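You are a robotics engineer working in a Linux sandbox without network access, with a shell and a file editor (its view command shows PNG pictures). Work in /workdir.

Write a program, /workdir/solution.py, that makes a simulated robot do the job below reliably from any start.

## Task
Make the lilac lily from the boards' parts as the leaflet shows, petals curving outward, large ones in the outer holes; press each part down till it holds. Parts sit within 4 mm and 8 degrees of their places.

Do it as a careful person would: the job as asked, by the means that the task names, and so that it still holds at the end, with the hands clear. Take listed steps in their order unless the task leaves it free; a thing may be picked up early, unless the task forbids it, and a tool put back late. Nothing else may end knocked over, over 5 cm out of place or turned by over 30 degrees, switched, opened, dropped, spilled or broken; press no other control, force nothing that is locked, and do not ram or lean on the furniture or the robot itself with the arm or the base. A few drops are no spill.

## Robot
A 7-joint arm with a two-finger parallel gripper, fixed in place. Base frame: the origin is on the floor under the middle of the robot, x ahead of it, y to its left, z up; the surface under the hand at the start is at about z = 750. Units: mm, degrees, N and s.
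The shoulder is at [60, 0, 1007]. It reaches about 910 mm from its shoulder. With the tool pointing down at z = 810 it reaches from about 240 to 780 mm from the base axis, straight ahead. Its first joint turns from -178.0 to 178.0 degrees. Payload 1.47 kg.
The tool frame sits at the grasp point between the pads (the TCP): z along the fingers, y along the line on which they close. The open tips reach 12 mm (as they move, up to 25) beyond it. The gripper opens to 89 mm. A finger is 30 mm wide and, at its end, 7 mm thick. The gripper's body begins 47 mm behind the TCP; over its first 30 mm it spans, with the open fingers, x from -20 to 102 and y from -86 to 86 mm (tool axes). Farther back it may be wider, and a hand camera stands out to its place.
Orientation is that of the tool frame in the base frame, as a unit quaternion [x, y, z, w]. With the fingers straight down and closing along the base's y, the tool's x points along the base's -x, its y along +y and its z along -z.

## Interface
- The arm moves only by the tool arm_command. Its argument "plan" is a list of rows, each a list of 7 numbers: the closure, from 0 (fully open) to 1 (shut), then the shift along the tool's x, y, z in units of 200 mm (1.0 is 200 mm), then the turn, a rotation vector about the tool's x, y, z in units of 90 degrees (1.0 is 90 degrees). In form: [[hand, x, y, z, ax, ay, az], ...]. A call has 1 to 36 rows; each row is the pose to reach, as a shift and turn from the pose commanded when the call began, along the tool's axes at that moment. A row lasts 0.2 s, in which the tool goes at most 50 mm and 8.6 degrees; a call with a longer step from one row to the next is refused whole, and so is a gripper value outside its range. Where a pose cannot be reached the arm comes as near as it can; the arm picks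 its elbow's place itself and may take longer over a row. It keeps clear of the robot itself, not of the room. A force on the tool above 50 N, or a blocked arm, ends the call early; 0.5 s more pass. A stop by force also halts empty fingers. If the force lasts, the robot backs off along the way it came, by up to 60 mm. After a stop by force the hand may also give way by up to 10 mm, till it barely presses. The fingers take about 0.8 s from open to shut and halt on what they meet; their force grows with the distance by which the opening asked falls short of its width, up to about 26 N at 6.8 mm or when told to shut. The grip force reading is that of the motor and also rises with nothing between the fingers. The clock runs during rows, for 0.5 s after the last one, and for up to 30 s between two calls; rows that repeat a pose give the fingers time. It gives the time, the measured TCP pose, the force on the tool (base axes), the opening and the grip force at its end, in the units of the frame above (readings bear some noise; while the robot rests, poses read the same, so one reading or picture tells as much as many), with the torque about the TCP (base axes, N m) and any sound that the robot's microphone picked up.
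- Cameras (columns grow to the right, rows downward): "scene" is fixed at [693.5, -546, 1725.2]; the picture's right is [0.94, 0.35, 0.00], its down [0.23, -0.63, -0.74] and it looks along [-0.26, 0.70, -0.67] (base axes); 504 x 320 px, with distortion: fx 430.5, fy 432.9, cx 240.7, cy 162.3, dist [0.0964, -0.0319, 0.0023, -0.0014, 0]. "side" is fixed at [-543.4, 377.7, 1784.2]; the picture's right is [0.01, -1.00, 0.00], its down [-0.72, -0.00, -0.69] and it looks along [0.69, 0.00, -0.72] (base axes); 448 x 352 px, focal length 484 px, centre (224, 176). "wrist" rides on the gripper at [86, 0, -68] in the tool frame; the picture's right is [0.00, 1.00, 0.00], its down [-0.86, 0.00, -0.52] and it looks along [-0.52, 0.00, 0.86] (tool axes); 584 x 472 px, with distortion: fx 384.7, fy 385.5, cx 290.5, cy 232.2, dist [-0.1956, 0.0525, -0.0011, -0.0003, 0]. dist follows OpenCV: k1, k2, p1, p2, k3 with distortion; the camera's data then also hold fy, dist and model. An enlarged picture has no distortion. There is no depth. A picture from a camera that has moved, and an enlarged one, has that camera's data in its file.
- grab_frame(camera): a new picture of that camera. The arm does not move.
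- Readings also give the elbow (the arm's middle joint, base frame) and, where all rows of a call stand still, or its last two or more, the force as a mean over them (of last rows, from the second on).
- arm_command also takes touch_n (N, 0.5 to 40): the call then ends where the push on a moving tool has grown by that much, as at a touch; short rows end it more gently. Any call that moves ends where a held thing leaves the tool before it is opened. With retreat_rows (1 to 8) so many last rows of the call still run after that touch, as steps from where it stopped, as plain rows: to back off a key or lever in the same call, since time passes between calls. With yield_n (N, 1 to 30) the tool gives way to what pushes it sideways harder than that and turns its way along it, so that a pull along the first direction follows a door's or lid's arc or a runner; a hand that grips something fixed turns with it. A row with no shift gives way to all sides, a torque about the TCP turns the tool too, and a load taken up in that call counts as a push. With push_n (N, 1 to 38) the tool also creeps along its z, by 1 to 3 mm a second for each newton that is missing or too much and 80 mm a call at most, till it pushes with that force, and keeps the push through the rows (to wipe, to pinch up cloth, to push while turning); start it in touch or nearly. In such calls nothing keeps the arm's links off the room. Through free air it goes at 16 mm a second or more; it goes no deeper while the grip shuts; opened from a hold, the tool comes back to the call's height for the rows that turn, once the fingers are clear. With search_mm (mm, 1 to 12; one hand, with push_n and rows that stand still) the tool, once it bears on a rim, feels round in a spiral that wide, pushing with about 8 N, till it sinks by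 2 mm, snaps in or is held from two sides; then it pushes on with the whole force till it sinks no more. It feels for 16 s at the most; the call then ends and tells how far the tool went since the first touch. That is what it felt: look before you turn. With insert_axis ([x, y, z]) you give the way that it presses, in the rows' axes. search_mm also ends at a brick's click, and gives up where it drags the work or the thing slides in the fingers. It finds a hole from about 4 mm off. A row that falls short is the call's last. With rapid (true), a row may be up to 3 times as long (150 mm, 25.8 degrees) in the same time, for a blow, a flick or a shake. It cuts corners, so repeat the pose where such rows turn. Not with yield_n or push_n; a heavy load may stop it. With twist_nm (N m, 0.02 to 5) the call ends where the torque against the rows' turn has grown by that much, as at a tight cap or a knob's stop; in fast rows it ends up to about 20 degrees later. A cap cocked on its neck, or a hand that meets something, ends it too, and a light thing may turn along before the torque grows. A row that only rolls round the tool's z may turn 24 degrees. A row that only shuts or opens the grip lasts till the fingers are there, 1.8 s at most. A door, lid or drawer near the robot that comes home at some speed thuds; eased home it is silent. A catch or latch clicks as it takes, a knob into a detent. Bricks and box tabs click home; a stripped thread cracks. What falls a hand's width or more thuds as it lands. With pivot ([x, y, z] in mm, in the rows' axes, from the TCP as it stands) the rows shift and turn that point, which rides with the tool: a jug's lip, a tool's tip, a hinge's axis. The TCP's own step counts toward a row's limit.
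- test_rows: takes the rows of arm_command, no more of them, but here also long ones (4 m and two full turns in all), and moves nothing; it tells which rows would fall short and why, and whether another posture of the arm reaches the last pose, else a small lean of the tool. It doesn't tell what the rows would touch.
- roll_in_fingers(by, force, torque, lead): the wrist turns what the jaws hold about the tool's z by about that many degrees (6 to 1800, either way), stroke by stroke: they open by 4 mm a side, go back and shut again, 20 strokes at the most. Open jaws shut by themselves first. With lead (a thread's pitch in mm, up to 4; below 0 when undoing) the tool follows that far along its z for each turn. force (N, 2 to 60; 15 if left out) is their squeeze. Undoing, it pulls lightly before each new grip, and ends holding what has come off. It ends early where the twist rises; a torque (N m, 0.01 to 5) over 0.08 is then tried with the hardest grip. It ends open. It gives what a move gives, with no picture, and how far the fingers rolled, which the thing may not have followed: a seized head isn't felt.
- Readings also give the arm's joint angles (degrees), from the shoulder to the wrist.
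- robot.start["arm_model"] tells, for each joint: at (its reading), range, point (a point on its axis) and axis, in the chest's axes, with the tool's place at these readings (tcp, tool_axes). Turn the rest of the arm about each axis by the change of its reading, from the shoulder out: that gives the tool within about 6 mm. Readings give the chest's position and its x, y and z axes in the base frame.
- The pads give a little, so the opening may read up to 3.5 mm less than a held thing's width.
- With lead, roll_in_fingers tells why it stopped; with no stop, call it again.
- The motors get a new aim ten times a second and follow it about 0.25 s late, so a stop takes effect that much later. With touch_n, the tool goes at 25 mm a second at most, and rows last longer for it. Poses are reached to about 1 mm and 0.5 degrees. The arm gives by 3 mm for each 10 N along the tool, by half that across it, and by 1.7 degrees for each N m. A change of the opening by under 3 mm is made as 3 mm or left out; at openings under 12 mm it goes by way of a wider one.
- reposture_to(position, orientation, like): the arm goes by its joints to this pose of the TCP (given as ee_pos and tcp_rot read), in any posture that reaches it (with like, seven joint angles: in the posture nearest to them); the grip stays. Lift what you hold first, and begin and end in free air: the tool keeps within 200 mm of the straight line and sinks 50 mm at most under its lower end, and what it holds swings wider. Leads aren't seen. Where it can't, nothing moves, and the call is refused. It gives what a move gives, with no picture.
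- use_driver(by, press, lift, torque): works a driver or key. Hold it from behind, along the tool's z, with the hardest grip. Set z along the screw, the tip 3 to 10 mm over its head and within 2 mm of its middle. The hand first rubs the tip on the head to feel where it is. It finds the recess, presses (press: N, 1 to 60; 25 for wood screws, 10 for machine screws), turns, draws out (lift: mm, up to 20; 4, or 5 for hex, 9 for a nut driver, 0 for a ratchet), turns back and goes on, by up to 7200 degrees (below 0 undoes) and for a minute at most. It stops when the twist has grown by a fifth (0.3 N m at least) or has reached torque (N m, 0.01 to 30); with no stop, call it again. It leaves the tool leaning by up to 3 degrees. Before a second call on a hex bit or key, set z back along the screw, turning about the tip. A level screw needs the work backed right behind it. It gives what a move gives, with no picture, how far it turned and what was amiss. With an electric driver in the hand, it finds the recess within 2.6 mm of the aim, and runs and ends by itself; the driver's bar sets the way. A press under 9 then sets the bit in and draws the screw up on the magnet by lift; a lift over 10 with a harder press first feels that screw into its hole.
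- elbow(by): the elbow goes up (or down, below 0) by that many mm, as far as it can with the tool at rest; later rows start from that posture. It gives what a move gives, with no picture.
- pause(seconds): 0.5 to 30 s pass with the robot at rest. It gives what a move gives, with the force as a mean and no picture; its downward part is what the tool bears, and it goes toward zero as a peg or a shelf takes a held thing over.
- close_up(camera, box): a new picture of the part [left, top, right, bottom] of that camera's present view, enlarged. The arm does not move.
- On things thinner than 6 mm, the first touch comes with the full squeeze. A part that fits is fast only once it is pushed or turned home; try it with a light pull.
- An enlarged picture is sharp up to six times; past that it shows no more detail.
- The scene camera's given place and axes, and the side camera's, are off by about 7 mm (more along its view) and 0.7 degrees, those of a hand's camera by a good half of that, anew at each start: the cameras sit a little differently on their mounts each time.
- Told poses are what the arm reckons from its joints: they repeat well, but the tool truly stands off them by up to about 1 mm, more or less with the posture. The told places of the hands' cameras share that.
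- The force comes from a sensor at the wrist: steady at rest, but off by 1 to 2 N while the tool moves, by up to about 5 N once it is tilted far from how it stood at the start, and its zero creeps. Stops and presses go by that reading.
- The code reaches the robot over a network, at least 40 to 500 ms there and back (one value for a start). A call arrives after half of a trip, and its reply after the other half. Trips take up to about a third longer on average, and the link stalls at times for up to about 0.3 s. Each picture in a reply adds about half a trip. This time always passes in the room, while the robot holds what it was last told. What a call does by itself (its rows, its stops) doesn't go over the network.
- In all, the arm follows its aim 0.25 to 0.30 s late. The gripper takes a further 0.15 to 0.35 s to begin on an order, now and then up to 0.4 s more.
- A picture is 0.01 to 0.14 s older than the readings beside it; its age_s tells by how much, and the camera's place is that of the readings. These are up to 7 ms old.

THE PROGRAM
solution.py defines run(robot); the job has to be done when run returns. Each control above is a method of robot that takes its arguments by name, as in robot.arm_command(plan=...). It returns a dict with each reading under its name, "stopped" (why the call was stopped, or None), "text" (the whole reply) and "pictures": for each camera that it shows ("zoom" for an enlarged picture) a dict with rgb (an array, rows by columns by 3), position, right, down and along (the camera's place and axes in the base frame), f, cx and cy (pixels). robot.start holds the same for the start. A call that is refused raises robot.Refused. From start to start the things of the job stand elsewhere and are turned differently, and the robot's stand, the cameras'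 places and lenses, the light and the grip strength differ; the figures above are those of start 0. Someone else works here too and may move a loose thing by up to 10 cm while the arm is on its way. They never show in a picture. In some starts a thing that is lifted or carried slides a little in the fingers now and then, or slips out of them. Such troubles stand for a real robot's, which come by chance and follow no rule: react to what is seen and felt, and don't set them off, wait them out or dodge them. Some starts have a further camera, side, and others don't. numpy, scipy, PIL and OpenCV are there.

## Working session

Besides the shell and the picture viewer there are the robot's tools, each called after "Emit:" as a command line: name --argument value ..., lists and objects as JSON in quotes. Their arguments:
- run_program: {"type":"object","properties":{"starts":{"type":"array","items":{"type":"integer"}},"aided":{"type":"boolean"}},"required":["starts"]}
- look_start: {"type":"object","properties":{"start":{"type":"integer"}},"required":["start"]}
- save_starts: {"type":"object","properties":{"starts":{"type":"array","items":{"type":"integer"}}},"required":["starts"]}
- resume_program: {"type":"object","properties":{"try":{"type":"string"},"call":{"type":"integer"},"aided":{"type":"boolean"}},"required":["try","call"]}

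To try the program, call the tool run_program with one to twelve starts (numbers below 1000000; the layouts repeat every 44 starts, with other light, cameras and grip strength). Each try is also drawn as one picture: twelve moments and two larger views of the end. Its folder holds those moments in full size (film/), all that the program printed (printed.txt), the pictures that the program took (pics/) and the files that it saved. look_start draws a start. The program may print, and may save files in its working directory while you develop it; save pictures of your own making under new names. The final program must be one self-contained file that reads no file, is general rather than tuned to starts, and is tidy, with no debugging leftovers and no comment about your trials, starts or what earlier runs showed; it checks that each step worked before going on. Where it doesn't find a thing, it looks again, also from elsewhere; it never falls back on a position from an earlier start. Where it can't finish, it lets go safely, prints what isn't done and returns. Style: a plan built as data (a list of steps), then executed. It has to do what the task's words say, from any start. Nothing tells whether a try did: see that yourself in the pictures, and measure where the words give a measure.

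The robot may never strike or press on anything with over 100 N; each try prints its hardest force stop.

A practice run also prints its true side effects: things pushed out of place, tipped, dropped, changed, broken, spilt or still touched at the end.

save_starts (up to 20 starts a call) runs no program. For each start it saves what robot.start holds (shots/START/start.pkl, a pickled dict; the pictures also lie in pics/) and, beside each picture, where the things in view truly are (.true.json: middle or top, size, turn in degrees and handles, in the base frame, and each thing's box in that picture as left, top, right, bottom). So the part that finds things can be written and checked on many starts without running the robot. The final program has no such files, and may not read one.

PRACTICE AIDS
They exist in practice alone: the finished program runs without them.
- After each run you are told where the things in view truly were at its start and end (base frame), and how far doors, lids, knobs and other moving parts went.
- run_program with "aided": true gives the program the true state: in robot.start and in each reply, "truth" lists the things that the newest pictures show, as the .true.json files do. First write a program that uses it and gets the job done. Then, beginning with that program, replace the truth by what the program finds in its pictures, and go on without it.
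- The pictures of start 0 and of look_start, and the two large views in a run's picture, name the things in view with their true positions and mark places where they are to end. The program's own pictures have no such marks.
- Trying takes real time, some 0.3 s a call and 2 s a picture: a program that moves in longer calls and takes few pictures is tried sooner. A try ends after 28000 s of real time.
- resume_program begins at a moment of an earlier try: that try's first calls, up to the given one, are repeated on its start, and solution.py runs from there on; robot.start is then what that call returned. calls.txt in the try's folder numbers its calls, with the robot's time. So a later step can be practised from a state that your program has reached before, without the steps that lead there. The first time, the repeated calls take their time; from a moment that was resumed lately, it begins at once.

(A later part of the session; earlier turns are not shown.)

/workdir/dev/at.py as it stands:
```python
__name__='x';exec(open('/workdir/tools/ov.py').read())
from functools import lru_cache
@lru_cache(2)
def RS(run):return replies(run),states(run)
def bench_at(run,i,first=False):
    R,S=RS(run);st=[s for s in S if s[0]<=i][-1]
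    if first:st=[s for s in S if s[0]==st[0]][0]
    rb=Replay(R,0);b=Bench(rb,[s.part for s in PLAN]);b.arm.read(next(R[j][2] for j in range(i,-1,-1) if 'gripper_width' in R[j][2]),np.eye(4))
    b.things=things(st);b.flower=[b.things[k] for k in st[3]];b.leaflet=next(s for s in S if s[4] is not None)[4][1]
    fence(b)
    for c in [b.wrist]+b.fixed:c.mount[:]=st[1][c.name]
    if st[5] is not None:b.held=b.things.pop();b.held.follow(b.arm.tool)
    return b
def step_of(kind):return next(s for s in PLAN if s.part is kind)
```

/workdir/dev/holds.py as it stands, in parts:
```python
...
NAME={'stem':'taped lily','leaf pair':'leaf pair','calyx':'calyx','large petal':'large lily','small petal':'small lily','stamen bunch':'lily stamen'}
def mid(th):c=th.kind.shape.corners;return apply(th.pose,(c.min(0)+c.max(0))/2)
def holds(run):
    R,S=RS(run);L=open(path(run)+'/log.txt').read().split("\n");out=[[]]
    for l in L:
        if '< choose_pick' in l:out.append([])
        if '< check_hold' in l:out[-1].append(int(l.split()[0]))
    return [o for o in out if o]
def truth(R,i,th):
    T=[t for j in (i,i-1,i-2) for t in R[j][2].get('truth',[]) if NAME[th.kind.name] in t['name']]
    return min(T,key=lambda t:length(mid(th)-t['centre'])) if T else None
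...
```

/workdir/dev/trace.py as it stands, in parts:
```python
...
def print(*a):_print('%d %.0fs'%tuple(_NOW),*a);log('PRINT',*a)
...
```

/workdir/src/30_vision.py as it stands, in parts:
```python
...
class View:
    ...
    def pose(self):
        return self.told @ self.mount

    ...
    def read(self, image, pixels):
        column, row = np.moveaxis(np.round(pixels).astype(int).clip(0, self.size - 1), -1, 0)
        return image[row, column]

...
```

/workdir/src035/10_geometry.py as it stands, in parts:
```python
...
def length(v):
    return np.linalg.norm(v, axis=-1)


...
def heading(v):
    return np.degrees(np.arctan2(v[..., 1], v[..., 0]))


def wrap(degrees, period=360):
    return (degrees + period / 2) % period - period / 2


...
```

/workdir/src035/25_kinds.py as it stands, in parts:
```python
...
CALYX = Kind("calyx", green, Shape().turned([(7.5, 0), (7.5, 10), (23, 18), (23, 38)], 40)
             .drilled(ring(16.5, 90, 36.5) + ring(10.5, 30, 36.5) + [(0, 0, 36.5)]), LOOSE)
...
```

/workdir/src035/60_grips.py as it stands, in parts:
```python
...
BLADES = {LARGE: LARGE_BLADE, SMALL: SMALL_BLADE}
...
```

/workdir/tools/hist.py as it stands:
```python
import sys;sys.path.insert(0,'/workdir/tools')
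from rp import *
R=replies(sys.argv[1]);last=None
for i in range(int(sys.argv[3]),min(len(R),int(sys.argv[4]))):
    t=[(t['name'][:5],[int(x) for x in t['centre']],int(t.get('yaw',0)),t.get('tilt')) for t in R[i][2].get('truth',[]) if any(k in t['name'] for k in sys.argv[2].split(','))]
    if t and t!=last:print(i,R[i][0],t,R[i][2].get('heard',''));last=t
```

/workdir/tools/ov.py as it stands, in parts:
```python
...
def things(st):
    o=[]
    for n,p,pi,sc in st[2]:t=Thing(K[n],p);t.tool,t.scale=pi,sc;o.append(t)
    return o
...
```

```bash
cd /workdir && python tools/lg.py 035_start10 530 575 v| cut -c1-200; python tools/hist.py 035_start10 'small lily,large lily' 550 575 | cut -c1-330
```

```text
530 . swing [-4.1 -3.9 -1.5 103.3 -0.4 80.3 -68.5] dq 13 dt 1.5 off 12
530 > line_up calyx [9.1 5.2 20] final=True up [0 0 100] yaw -60
533 in_hand 0.87 sc 0.47 small@[522 -38.6 987.3] err[-0.8 -1.2 -1.4] tilt 1/1 yaw 154/152
533 < check_hold [-0.7 -0.2 1.8 0.2 -0.9 -1]
533 fit confirm 0.78 [-0.2 0.2 0 0 0 -0.3] small@[538.2 -27.3 917.6] err[-0.2 -0.7 0.4] tilt 1/0 yaw -86/-85
534 r9 {touch_n: 4} [518.2 -46.7 1033.1] F [0 -0.2 0.1] w 12.80 27.70
537 in_hand 0.72 sc 0.47 small@[523.8 -35.4 944.1] err[-0.2 -0.7 -1.4] tilt 2/1 yaw 153/151
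537 < check_hold [-1.5 -0.5 1.8 0 1 -1.2]
537 fit confirm 0.83 [0.2 -0.1 0 0 0 0.1] small@[538.4 -27.4 917.6] err[-0.1 -0.8 0.5] tilt 1/0 yaw -85/-85
538 r1 {touch_n: 4} [518.6 -45.5 1033.3] F [0 0 0.2] w 12.80 27.60
539 r10 {touch_n: 3} [518.6 -45.8 1013.7] F [0.2 -0.2 0.3] w 12.80 27.90
539 < lower True h 8.0
542 in_hand 0.64 sc 0.47 small@[523.8 -35.6 925] err[-0.2 -0.6 -1.3] tilt 1/1 yaw 153/151
542 < check_hold [-2 -0.5 1.4 -0.2 2.1 -1.4]
542 fit confirm 0.77 [0.1 0.1 -0.2 0 0 -0] small@[538.5 -27.2 917.5] err[0.1 -0.6 0.3] tilt 1/0 yaw -86/-85
542 < insert [0.6 0.7 8.8]
543 r6 {touch_n: 4} [518.6 -46.1 1007] F [-0.7 -0.3 1.1] w 12.80 27.70 TOUCH
543 < lower False h 2.1
544 r6 {push_n: 16.2} [519.2 -46 1005.6] F [-4.7 -1.3 15.4] w 12.80 28.20 snap
545 r1 [519 -45.8 1005.6] F [-3.4 -1.3 9.7] w 12.80 27.80
546 r1 [518.8 -46 1005.7] F [-2.3 -0.5 5] w 12.80 27.80
547 r1 [518.6 -46.3 1005.9] F [-1.9 -0.3 3.7] w 12.80 28.50
548 r1 [518.3 -46.2 1006] F [0.4 0.1 0.2] w 31.70 0.00
549 r4 [518.8 -45.4 1044] F [-0.1 -0.4 0] w 31.70 0.00
550 r1 [519.4 -44.7 1044.2] F [0.2 -0.2 0.1] w 88.30 0.10
553 fit confirm 0.76 [-0.1 0 0.3 0 0 0] small@[523.9 -35.9 917.5] err[1 -0.1 0.1] tilt 1/0 yaw 153/151
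553 fit inspect 0.72 small@[522.4 -34.3 916.7] err[-0.9 1.1 -0.9] tilt 3/0 yaw 147/151
553 < inspect False [1.7 -1.5 0.3 -2.1 -2 -6.2] up [3.7 -3.5 99.9]
553 < choose_pick small@[522 -34 916] err[-0.9 1.1 -0.9] tilt 3/0 yaw 147/151 cost 51/23 up [3.7 -3.5 99] hold [0 8 93] z [0 50 -86] w 27 open 35 tilt 28
554 . swing [5.1 16.5 3.7 79.3 -20.4 104.1 -49.7] dq 28 dt 3.7 off 2
557 fit pick_up 0.81 [0.6 -0.2 0.9 -2.2 -0.1 3.3] small@[522.6 -36.2 917.2] err[0 0.4 0.2] tilt 1/0 yaw 150/151
558 r1 [538.9 -19.9 1071.8] F [0.5 -0.1 -0.3] w 34.70 0.10
559 r2 [529 -29.6 1041.2] F [0.5 0.1 -0.1] w 34.70 0.00
560 r9 {touch_n: 5} [519.7 -44.9 1011.2] F [0.7 -0.1 -0.2] w 34.70 0.00
561 r1 [519.7 -44.5 1011.6] F [0 0.2 0.6] w 13.60 27.10
562 r3 [519.8 -44.5 1011.6] F [-0.2 0 2.3] w 13.10 27.60
563 r3 [519.7 -44.4 1023.4] F [0.6 0 -0.4] w 13.10 28.00 pop
564 r5 [519.4 -44 1070.2] F [0.7 -0.1 -0.6] w 13.10 28.00
567 in_hand 0.85 sc 0.48 small@[517.3 -35.6 974.8] err[-2.1 0.5 -1] tilt 4/0 yaw 152/151
567 < check_hold [1.3 1 1.5 1.9 -1.3 -3.3]
569 < find_again holder@[527.9 -27 749.5] err[-0.2 0 -0.5] tilt 0/0 yaw 5/-157
570 . swing [15.6 7.9 -9 90 -22.7 97.9 -54] dq 13 dt 4 off 1
570 > line_up calyx [9.1 5.2 20] final=True up [0 0 100] yaw -60
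573 in_hand 0.86 sc 0.48 small@[521 -35.3 988.7] err[-2.7 0.7 -1.2] tilt 2/3 yaw 154/152
573 < check_hold [1.2 1.2 1.6 1.9 -1.6 -4.1]
573 fit confirm 0.78 [0.1 -0.2 -0.2 0 0 -0.2] small@[538.5 -27.4 917.6] err[0 -0.9 0.4] tilt 1/0 yaw -86/-85
574 r10 {touch_n: 4} [518.8 -43.7 1038.8] F [0.7 -0.1 -0.4] w 13.10 27.80
550 arm_command [('large', [553, -68, 955], -148, 0), ('large', [479, -29, 955], 93, 0), ('large', [549, 17, 955], -25, 0), ('small', [555, -25, 961], -85, 0), ('small', [515, -51, 961], 151, 0), ('small', [513, 299, 754], 95, 79)] 
561 arm_command [('large', [554, -69, 955], -148, 0), ('large', [480, -29, 956], 92, 0), ('large', [550, 16, 955], -25, 0), ('small', [556, -26, 961], -86, 0), ('small', [515, -51, 961], 151, 0), ('small', [513, 299, 754], 95, 79)] 
562 arm_command [('large', [554, -69, 955], -148, 0), ('large', [480, -29, 956], 93, 0), ('large', [550, 16, 955], -25, 0), ('small', [556, -26, 961], -85, 0), ('small', [515, -51, 961], 151, 0), ('small', [513, 299, 754], 95, 79)] 
563 arm_command [('large', [553, -68, 955], -148, 0), ('large', [479, -29, 955], 93, 0), ('large', [549, 17, 955], -25, 0), ('small', [555, -25, 961], -85, 0), ('small', [516, -51, 973], 151, 0), ('small', [513, 299, 754], 95, 79)] pop
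564 arm_command [('large', [553, -68, 955], -148, 0), ('large', [479, -29, 955], 93, 0), ('large', [549, 17, 955], -25, 0), ('small', [555, -25, 961], -85, 0), ('small', [515, -51, 1020], 151, 0), ('small', [513, 299, 754], 95, 79)] 
570 reposture_to [('large', [553, -68, 955], -148, 0), ('large', [479, -29, 955], 93, 0), ('large', [549, 17, 955], -25, 0), ('small', [555, -25, 961], -85, 0), ('small', [517, -51, 1034], 152, 3), ('small', [513, 299, 754], 95, 79)] 
572 close_up [('large', [553, -68, 955], -148, 0), ('large', [479, -29, 955], 93, 0), ('large', [549, 17, 955], -25, 0), ('small', [555, -25, 961], -85, 0), ('small', [518, -51, 1034], 152, 3), ('small', [513, 299, 754], 95, 79)] 
574 arm_command [('large', [553, -68, 955], -148, 0), ('large', [479, -29, 955], 93, 0), ('large', [549, 17, 955], -25, 0), ('small', [555, -25, 961], -85, 0), ('small', [517, -51, 988], 151, 3), ('small', [513, 299, 754], 95, 79)] 
```

```bash
cd /workdir && for a in "031_start2 664 672" "032_start19 414 423" "032_start26 515 522"; do echo == $a; python tools/lg.py $a v | cut -c1-200; done
```

```text
== 031_start2 664 672
664 r1 [478.7 336.4 1081.6] F [-0.4 0.2 0.2] w 35.10 0.10
665 r2 [476.7 337.5 1047] F [-0.4 -0.1 0.6] w 35.10 0.00
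666 r9 {touch_n: 5} [475.3 337.5 1010.5] F [-0.7 0.2 0.7] w 35.10 0.00
667 r1 [475.3 337.5 1011.8] F [-0.3 0.5 1] w 12.90 28.00
668 r3 [475.3 337.5 1011.8] F [-0.4 0.4 1.2] w 12.90 28.00
669 r3 [475.7 337.4 1023.4] F [-0.4 0.2 0.5] w 12.90 27.80 pop
670 r5 [475.1 337.5 1070.5] F [-0.4 0.2 0.4] w 12.90 27.80
== 032_start19 414 423
414 in_hand 0.72 sc 0.48 small@[403 -174.8 924.5] err[-0.4 -0.4 -0.3] tilt 1/1 yaw -90/-88
414 < check_hold [0 0.4 -0.1 1 0.2 0]
414 fit confirm 0.79 [0.2 0.1 0 0 0 0] large@[375.6 -175 916.8] err[-0.2 -0.3 -0.7] tilt 0/0 yaw 91/90
414 < insert [0.3 0.1 8.4]
415 r6 {touch_n: 4} [415.9 -174.9 1008.3] F [-0.4 -0.5 0.8] w 13.30 25.50 TOUCH
415 < lower False h 2.7
416 r6 {push_n: 16.0} [417.7 -175.1 1006.4] F [-0.9 0.6 16.2] w 13.30 25.60 snap
417 r1 [417.2 -175.2 1006.5] F [0.1 0.1 8.9] w 13.30 26.00
418 r1 [416.8 -174.6 1006.5] F [0.5 -0.5 4.3] w 13.30 25.90
419 r1 [416.6 -174.3 1006.5] F [0.9 -1 2.7] w 13.30 26.00
420 r1 [416 -174.5 1005.2] F [0 -0.2 -0.6] w 26.00 0.10
421 r4 [404.3 -174.7 1043.4] F [0 -0.2 0.2] w 26.00 0.20 pop
422 r1 [404.4 -174.8 1043.4] F [0 -0.3 0.1] w 88.70 0.00
== 032_start26 515 522
515 r1 [457.1 234.3 1004] F [1.5 -0.6 9.3] w 12.90 27.50
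516 r1 [457.3 233.8 1004] F [1.3 0 5] w 12.90 28.20
517 r1 [457 233.5 1004.1] F [1.3 0.1 4.3] w 12.90 27.80
518 r1 [456.9 233.8 1004.1] F [1.5 -0.2 2.8] w 12.90 27.50
519 r1 [455.9 233.6 1002.5] F [-0.3 0.1 -0.3] w 26.00 0.40
520 r6 [427.5 226.7 1055.6] F [-0.3 0.2 -0.3] w 26.00 1.10 pop
521 r1 [427.7 226.7 1055.6] F [-0.1 0.1 -0.4] w 88.80 0.10 thud, thud
```

```bash
cd /workdir && python tools/lg.py 035_start10 575 606 v| cut -c1-200; python tools/hist.py 035_start10 'small lily' 575 745 | cut -c1-230 | head -40
```

```text
577 in_hand 0.82 sc 0.48 small@[522.8 -34.7 944.1] err[-1.3 0.7 -0.3] tilt 1/3 yaw 154/152
577 < check_hold [0.4 0.6 1.4 0.1 -0.4 -5.1]
577 fit confirm 0.79 [0 -0.1 0 0 0 0.1] small@[538.4 -27.5 917.6] err[-0.1 -0.9 0.4] tilt 1/0 yaw -86/-85
578 r1 {touch_n: 4} [519.1 -43.8 1038.4] F [0.3 0.2 -0.2] w 13.10 27.80
579 r10 {touch_n: 3} [519.4 -43.5 1020] F [0.6 -0.2 0] w 13.10 27.90
579 < lower True h 8.9
582 in_hand 0.80 sc 0.47 small@[522.1 -34.4 925.6] err[-0.6 1.2 -0.6] tilt 2/2 yaw 153/150
582 < check_hold [0.4 0.5 0.9 -0.2 0.4 -5.1]
582 fit confirm 0.72 [0.1 0.2 0.1 0 0 0.3] small@[538.5 -27.2 917.6] err[0 -0.5 0.4] tilt 1/0 yaw -85/-85
582 < insert [0.5 0.9 9.3]
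583 r6 {touch_n: 4} [519.3 -43.2 1013] F [0 -0.4 1.2] w 12.80 27.90 TOUCH
583 < lower False h 2.3
584 r6 {push_n: 15.8} [520 -43.4 1009.8] F [-3 -1.6 16] w 12.80 27.60
585 r1 [519.8 -43.4 1010.2] F [-1.2 -1.2 7.4] w 12.80 28.30
586 r1 [519.6 -43.3 1010.7] F [-0.6 -1.3 4.3] w 12.80 28.00
587 r1 [519.3 -43.2 1010.8] F [-0.1 -0.9 2] w 12.80 27.80
588 r6 {push_n: 23.8} [520.6 -43.8 1009.6] F [-4.1 -1.9 23.4] w 13.10 28.30
589 r1 [519.5 -43.6 1010] F [-1.5 -1.3 11.5] w 12.80 27.50
590 r1 [519.4 -43.4 1010.4] F [-0.7 -1.2 5.8] w 12.80 27.70
591 r1 [519.4 -43.6 1010.5] F [-0.1 -0.7 2.5] w 12.80 27.60
592 r8 {touch_n: 5} [519.5 -43.4 1012.4] F [0 -0.6 -0.2] w 13.10 27.30 TOUCH
593 r1 [519.5 -43.6 1010.9] F [0 -0.7 1] w 12.80 28.40
594 r1 [519.4 -43.6 1010.8] F [0.6 0 -0.3] w 31.70 0.00
595 r3 [526.1 -30.2 1036.1] F [0.6 0.1 -0.3] w 31.70 0.10
596 r1 [526.2 -30.5 1036.6] F [0.7 -0.3 -0.4] w 88.80 0.00
599 fit confirm 0.69 [0 -0.2 0.2 0 0 0.2] small@[524.4 -36.1 916.8] err[0.7 2.1 0.6] tilt 1/2 yaw 153/156
600 . swing [-5.6 -8.7 -12.8 104.8 -1 83.9 72.1] dq 121 dt 5.2 off 1
601 . swing [-1.9 -2.2 -8.2 97.9 0.6 84.4 79.9] dq 8 dt 2 off 1
602 fit inspect 0.67 small@[523 -35.7 917.5] err[0.3 0.3 0.6] tilt 3/2 yaw 155/156
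602 < inspect True [0.8 -0.7 1 -2.8 -1.4 2.1] up [2.4 -5 99.8]
602 < carry_out ======== small None cpu 9.9
602 < choose_pick small@[560 303 751] err[0.5 0.5 -1.3] tilt 78/79 yaw 97/95 cost 67/9 up [-83 -50 21] hold [-18 10 67] z [81 -18 -54] w 11 open 34 tilt 32
603 . swing [24.4 3 18.8 115.8 -33.6 41.4 63.2] dq 43 dt 3.7 off 6
604 . swing [31.3 9.2 8.7 135.1 -65.4 22.4 97.2] dq 35 dt 2.5 off 1
575 close_up [('small', [555, -25, 961], -85, 0), ('small', [517, -51, 988], 151, 3), ('small', [513, 299, 754], 95, 79)] 
577 close_up [('small', [555, -25, 961], -85, 0), ('small', [517, -51, 988], 152, 3), ('small', [513, 299, 754], 95, 79)] 
578 arm_command [('small', [555, -25, 961], -85, 0), ('small', [516, -51, 988], 150, 2), ('small', [513, 299, 754], 95, 79)] 
579 arm_command [('small', [555, -25, 961], -85, 0), ('small', [516, -51, 970], 150, 2), ('small', [513, 299, 754], 95, 79)] 
583 arm_command [('small', [555, -25, 961], -85, 0), ('small', [516, -51, 963], 150, 2), ('small', [513, 299, 754], 95, 79)] 
584 arm_command [('small', [556, -25, 961], -85, 0), ('small', [518, -51, 959], 150, 3), ('small', [513, 299, 754], 95, 79)] 
585 arm_command [('small', [556, -25, 961], -85, 0), ('small', [517, -51, 960], 150, 3), ('small', [513, 299, 754], 95, 79)] 
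586 arm_command [('small', [555, -25, 961], -85, 0), ('small', [517, -51, 960], 150, 3), ('small', [513, 299, 754], 95, 79)] 
588 arm_command [('small', [557, -25, 961], -85, 1), ('small', [518, -51, 959], 150, 3), ('small', [513, 299, 754], 95, 79)] 
589 arm_command [('small', [556, -25, 961], -85, 0), ('small', [517, -51, 960], 150, 3), ('small', [513, 299, 754], 95, 79)] 
591 arm_command [('small', [555, -25, 961], -85, 0), ('small', [517, -51, 960], 150, 3), ('small', [513, 299, 754], 95, 79)] 
592 arm_command [('small', [555, -25, 961], -85, 0), ('small', [517, -51, 962], 150, 2), ('small', [513, 299, 754], 95, 79)] 
593 arm_command [('small', [555, -25, 961], -85, 0), ('small', [517, -51, 960], 150, 3), ('small', [513, 299, 754], 95, 79)] 
594 arm_command [('small', [555, -25, 961], -85, 0), ('small', [517, -53, 960], 156, 3), ('small', [513, 299, 754], 95, 79)] 
595 arm_command [('small', [555, -25, 961], -85, 0), ('small', [516, -53, 960], 156, 2), ('small', [513, 299, 754], 95, 79)] 
611 arm_command [('small', [555, -25, 961], -85, 0), ('small', [516, -53, 960], 156, 2), ('small', [511, 295, 762], 147, 87)] 
612 arm_command [('small', [555, -25, 961], -85, 0), ('small', [516, -53, 960], 156, 2), ('small', [511, 295, 762], 149, 87)] 
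613 arm_command [('small', [555, -25, 961], -85, 0), ('small', [516, -53, 960], 156, 2), ('small', [511, 295, 773], 151, 87)] 
614 arm_command [('small', [555, -25, 961], -85, 0), ('small', [516, -53, 960], 156, 2), ('small', [512, 295, 822], 150, 87)] 
616 close_up [('small', [555, -25, 961], -85, 0), ('small', [516, -53, 960], 156, 2), ('small', [512, 295, 821], 150, 87)] 
620 reposture_to [('small', [555, -25, 961], -85, 0), ('small', [516, -53, 960], 156, 2), ('small', [512, 296, 1099], 149, 87)] 
621 reposture_to [('small', [555, -25, 961], -85, 0), ('small', [516, -53, 960], 156, 2), ('small', [350, 341, 851], 121, 12)] 
623 close_up [('small', [555, -25, 961], -85, 0), ('small', [516, -53, 960], 156, 2), ('small', [350, 340, 851], 121, 12)] 
625 arm_command [('small', [555, -25, 961], -85, 0), ('small', [516, -53, 960], 156, 2), ('small', [351, 340, 830], 122, 11)] 
626 arm_command [('small', [555, -25, 961], -85, 0), ('small', [516, -53, 960], 156, 2), ('small', [351, 340, 818], 121, 11)] 
627 arm_command [('small', [555, -25, 961], -85, 0), ('small', [516, -53, 960], 156, 2), ('small', [351, 340, 809], 121, 11)] 
631 arm_command [('small', [555, -25, 961], -85, 0), ('small', [516, -53, 960], 156, 2), ('small', [351, 340, 807], 121, 11)] 
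632 arm_command [('small', [555, -25, 961], -85, 0), ('small', [516, -53, 960], 156, 2), ('small', [348, 337, 801], 130, 6)] 
633 arm_command [('small', [555, -25, 961], -85, 0), ('small', [516, -53, 960], 156, 2), ('small', [353, 333, 802], 149, 5)] 
646 arm_command [('small', [555, -25, 961], -85, 0), ('small', [516, -53, 960], 156, 2), ('small', [354, 333, 802], 149, 5)] 
647 arm_command [('small', [555, -25, 961], -85, 0), ('small', [516, -53, 960], 156, 2), ('small', [353, 333, 802], 149, 5)] 
648 arm_command [('small', [555, -25, 961], -85, 0), ('small', [516, -53, 960], 156, 2), ('small', [354, 333, 813], 149, 5)] 
649 arm_command [('small', [555, -25, 961], -85, 0), ('small', [516, -53, 960], 156, 2), ('small', [354, 333, 861], 149, 5)] 
655 reposture_to [('small', [555, -25, 961], -85, 0), ('small', [516, -53, 960], 156, 2), ('small', [518, -5, 1141], 31, 7)] 
656 reposture_to [('small', [555, -25, 961], -85, 0), ('small', [516, -53, 960], 156, 2), ('small', [513, -4, 1033], 32, 1)] 
660 arm_command [('small', [555, -25, 961], -85, 0), ('small', [516, -53, 960], 156, 2), ('small', [514, -4, 989], 32, 1)] 
665 arm_command [('small', [555, -25, 961], -85, 0), ('small', [516, -53, 960], 156, 2), ('small', [513, -4, 969], 32, 1)] 
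669 arm_command [('small', [555, -25, 961], -85, 0), ('small', [517, -53, 960], 157, 3), ('small', [514, -4, 962], 32, 1)] 
670 arm_command [('small', [556, -25, 961], -85, 0), ('small', [518, -53, 960], 157, 3), ('small', [515, -4, 961], 32, 0)] snap
671 arm_command [('small', [556, -25, 961], -85, 0), ('small', [517, -53, 960], 157, 3), ('small', [514, -4, 961], 32, 0)] 
```

```bash
cd /workdir && cat > dev/drift.py <<'E'
exec(open('/workdir/dev/holds.py').read())
for d in sorted(glob.glob('/workdir/runs/'+sys.argv[1][1:])):
    run=d.split('/')[-1];R,S=RS(run);o=[];y0=None
    for i,(n,k,r) in enumerate(R):
        if 'snap' in str(r.get('heard')):
            st=[s for s in S if s[0]<=i][-1];T=things(st);F=[T[k] for k in st[3]]
            c=[t for t in F if t.kind is CALYX]
            if not c or T[-1].kind not in BLADES:continue
            t=next(filter(None,(truth(R,j,c[0]) for j in range(i+4,2,-1))));y0=t['yaw'] if y0 is None else y0
            p=min((t for t in R[i+5][2]['truth'] if NAME[T[-1].kind.name] in t['name']),key=lambda t:length(mid(T[-1])-t['centre']))
            o.append('%+.0f/%+.0f/%+.0f (%.1f)'%(t['yaw']-y0,wrap(heading(c[0].pose[:3,0])-t['yaw'],120),wrap(p['yaw']-t['yaw'],60),length((mid(c[0])-t['centre'])[:2])))
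    print(run.ljust(12),'  '.join(o))
E
OMP_NUM_THREADS=1 python dev/drift.py 'x03[25]*'
```

```text
032_start13  +0/+1/+1 (0.7)  +0/+1/+1 (0.5)  +0/+1/+0 (0.6)  +0/+1/+0 (0.5)  +0/+1/+3 (0.5)  +0/+1/+1 (0.9)
032_start14  +0/-3/+0 (0.3)  +0/-0/-1 (1.2)  +0/-0/-1 (1.8)  +0/-0/-1 (0.6)  +0/-0/+4 (1.0)  +0/-0/+3 (1.4)
032_start15  +0/-0/+0 (0.4)  +0/-1/+0 (0.3)  -20/-1/+0 (0.4)  -20/-1/+0 (0.8)  -20/-1/-3 (0.6)  -20/-1/+1 (0.4)
032_start18  +0/+0/+0 (0.2)  +0/+0/-1 (0.4)  +0/+1/+0 (0.1)  +0/+1/-3 (0.2)  +0/+1/+0 (1.3)  +0/+1/+2 (1.0)  +0/+1/+2 (0.8)
032_start19  +0/+0/+1 (0.4)  +0/-0/-2 (0.5)  +0/-1/-1 (0.5)  +0/-1/+2 (0.6)  +0/-1/-2 (0.5)  +0/-0/-3 (0.6)  +0/-1/-2 (0.8)
032_start20  +0/+0/+1 (0.5)  +0/+0/+1 (0.4)  +0/+1/+0 (0.4)  +1/-1/+0 (0.3)  +1/-0/+0 (0.4)  +0/+1/-1 (0.7)
032_start21  +0/+0/-2 (0.5)  +0/-3/-2 (0.7)  +0/-3/-2 (0.5)  -1/-2/-1 (0.4)  +0/-3/-4 (0.4)  +0/-3/-3 (0.8)
032_start22  +0/-2/-2 (0.6)  +0/-2/+0 (0.4)  +0/-1/-2 (0.5)  +0/-1/-1 (0.6)  +0/-1/-3 (0.6)  +0/-1/-2 (0.4)
032_start23  +0/+0/+1 (0.2)  +0/+1/+2 (0.4)  +0/+1/+1 (0.1)  +0/+1/+2 (0.4)  +0/+1/+0 (0.4)  +0/+1/+4 (0.3)
032_start25  +0/-1/-1 (0.7)  +0/-1/+1 (0.7)  +0/+0/-1 (1.0)  +0/-0/+0 (0.6)  +0/-1/+2 (0.9)  +0/-0/+0 (1.2)
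032_start26  +0/+0/+0 (1.0)  +0/-1/+0 (1.1)  +0/-0/+1 (0.7)  +0/-0/-1 (0.6)  +0/-1/-1 (1.0)  +51/-1/-2 (1.5)  +51/-0/-1 (0.5)
032_start27  +0/-0/-2 (0.4)  +0/-1/+0 (0.2)  +0/-1/+0 (0.4)  +0/-1/+0 (0.3)  +0/-1/-1 (0.2)  +0/-1/-3 (0.7)
035_start0   +0/+0/+0 (0.5)  +0/+1/+2 (0.7)  +0/+0/+1 (0.4)  +0/+0/+0 (0.7)  +0/+0/-2 (0.8)  +0/+0/+2 (0.5)
035_start10  +0/+2/+2 (0.5)  +0/+2/+4 (0.7)  +0/+2/+1 (0.1)  +0/+2/+4 (0.4)  +0/+2/+0 (0.2)  +0/+2/+1 (0.9)
035_start14  +0/+1/+6 (0.9)  +0/+4/+6 (1.1)  +0/+3/+2 (2.1)  +0/+4/+5 (1.4)  +0/+3/+6 (1.0)  +0/+3/+2 (0.4)  +0/+3/+2 (2.0)
035_start15  +0/+0/+0 (0.6)  +0/+0/+1 (0.8)  +0/+1/+0 (0.9)  +0/+0/+3 (1.1)  +0/+0/+1 (0.7)  +0/+0/+1 (0.8)
035_start17  +0/+0/+0 (0.8)  +0/-1/-2 (0.4)  +0/-1/-2 (1.0)  +0/-1/+1 (0.9)  +0/-0/-1 (1.0)  +0/-1/-1 (1.1)
035_start24  +0/-0/+0 (0.4)  +0/-1/-1 (1.0)  +0/-1/+0 (0.2)  +0/-1/+1 (0.2)  +0/-1/-2 (0.3)  +1/-2/-1 (0.6)
035_start26  +0/+0/+0 (0.6)  +0/-1/-1 (0.8)  +0/-1/+0 (0.3)  +0/-1/+0 (0.6)  +0/-1/-3 (0.4)  +0/-1/-1 (0.7)
035_start28  +0/+1/-2 (1.8)  +0/+0/+1 (2.4)  +0/-1/-3 (2.0)  +0/-1/+3 (3.0)  +0/-1/-1 (1.7)  +0/-1/-2 (1.5)
035_start57  +0/-2/-5 (0.5)  +0/-5/-4 (0.7)  +0/-4/-4 (0.4)  +0/-4/-5 (0.6)  +0/-4/-5 (0.5)  +0/-4/-3 (0.2)
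035_start6   +0/+0/+0 (0.4)  +0/+1/+1 (0.2)  +0/+1/+3 (0.4)  +0/+1/+2 (0.7)  +0/+1/+1 (0.3)  +0/+1/+0 (0.7)
035_start66  +0/+1/+5 (0.3)  +0/+2/+1 (0.5)  +0/+2/+5 (2.7)  +0/+3/+2 (1.1)  +0/+3/+3 (1.4)  -2/+3/+3 (2.1)
035_start7   +0/-0/-1 (0.5)  +0/-1/-1 (1.0)  +0/-1/-3 (0.6)  +0/-1/-2 (0.9)  +0/-1/+0 (0.4)  +0/-1/-2 (0.3)
```

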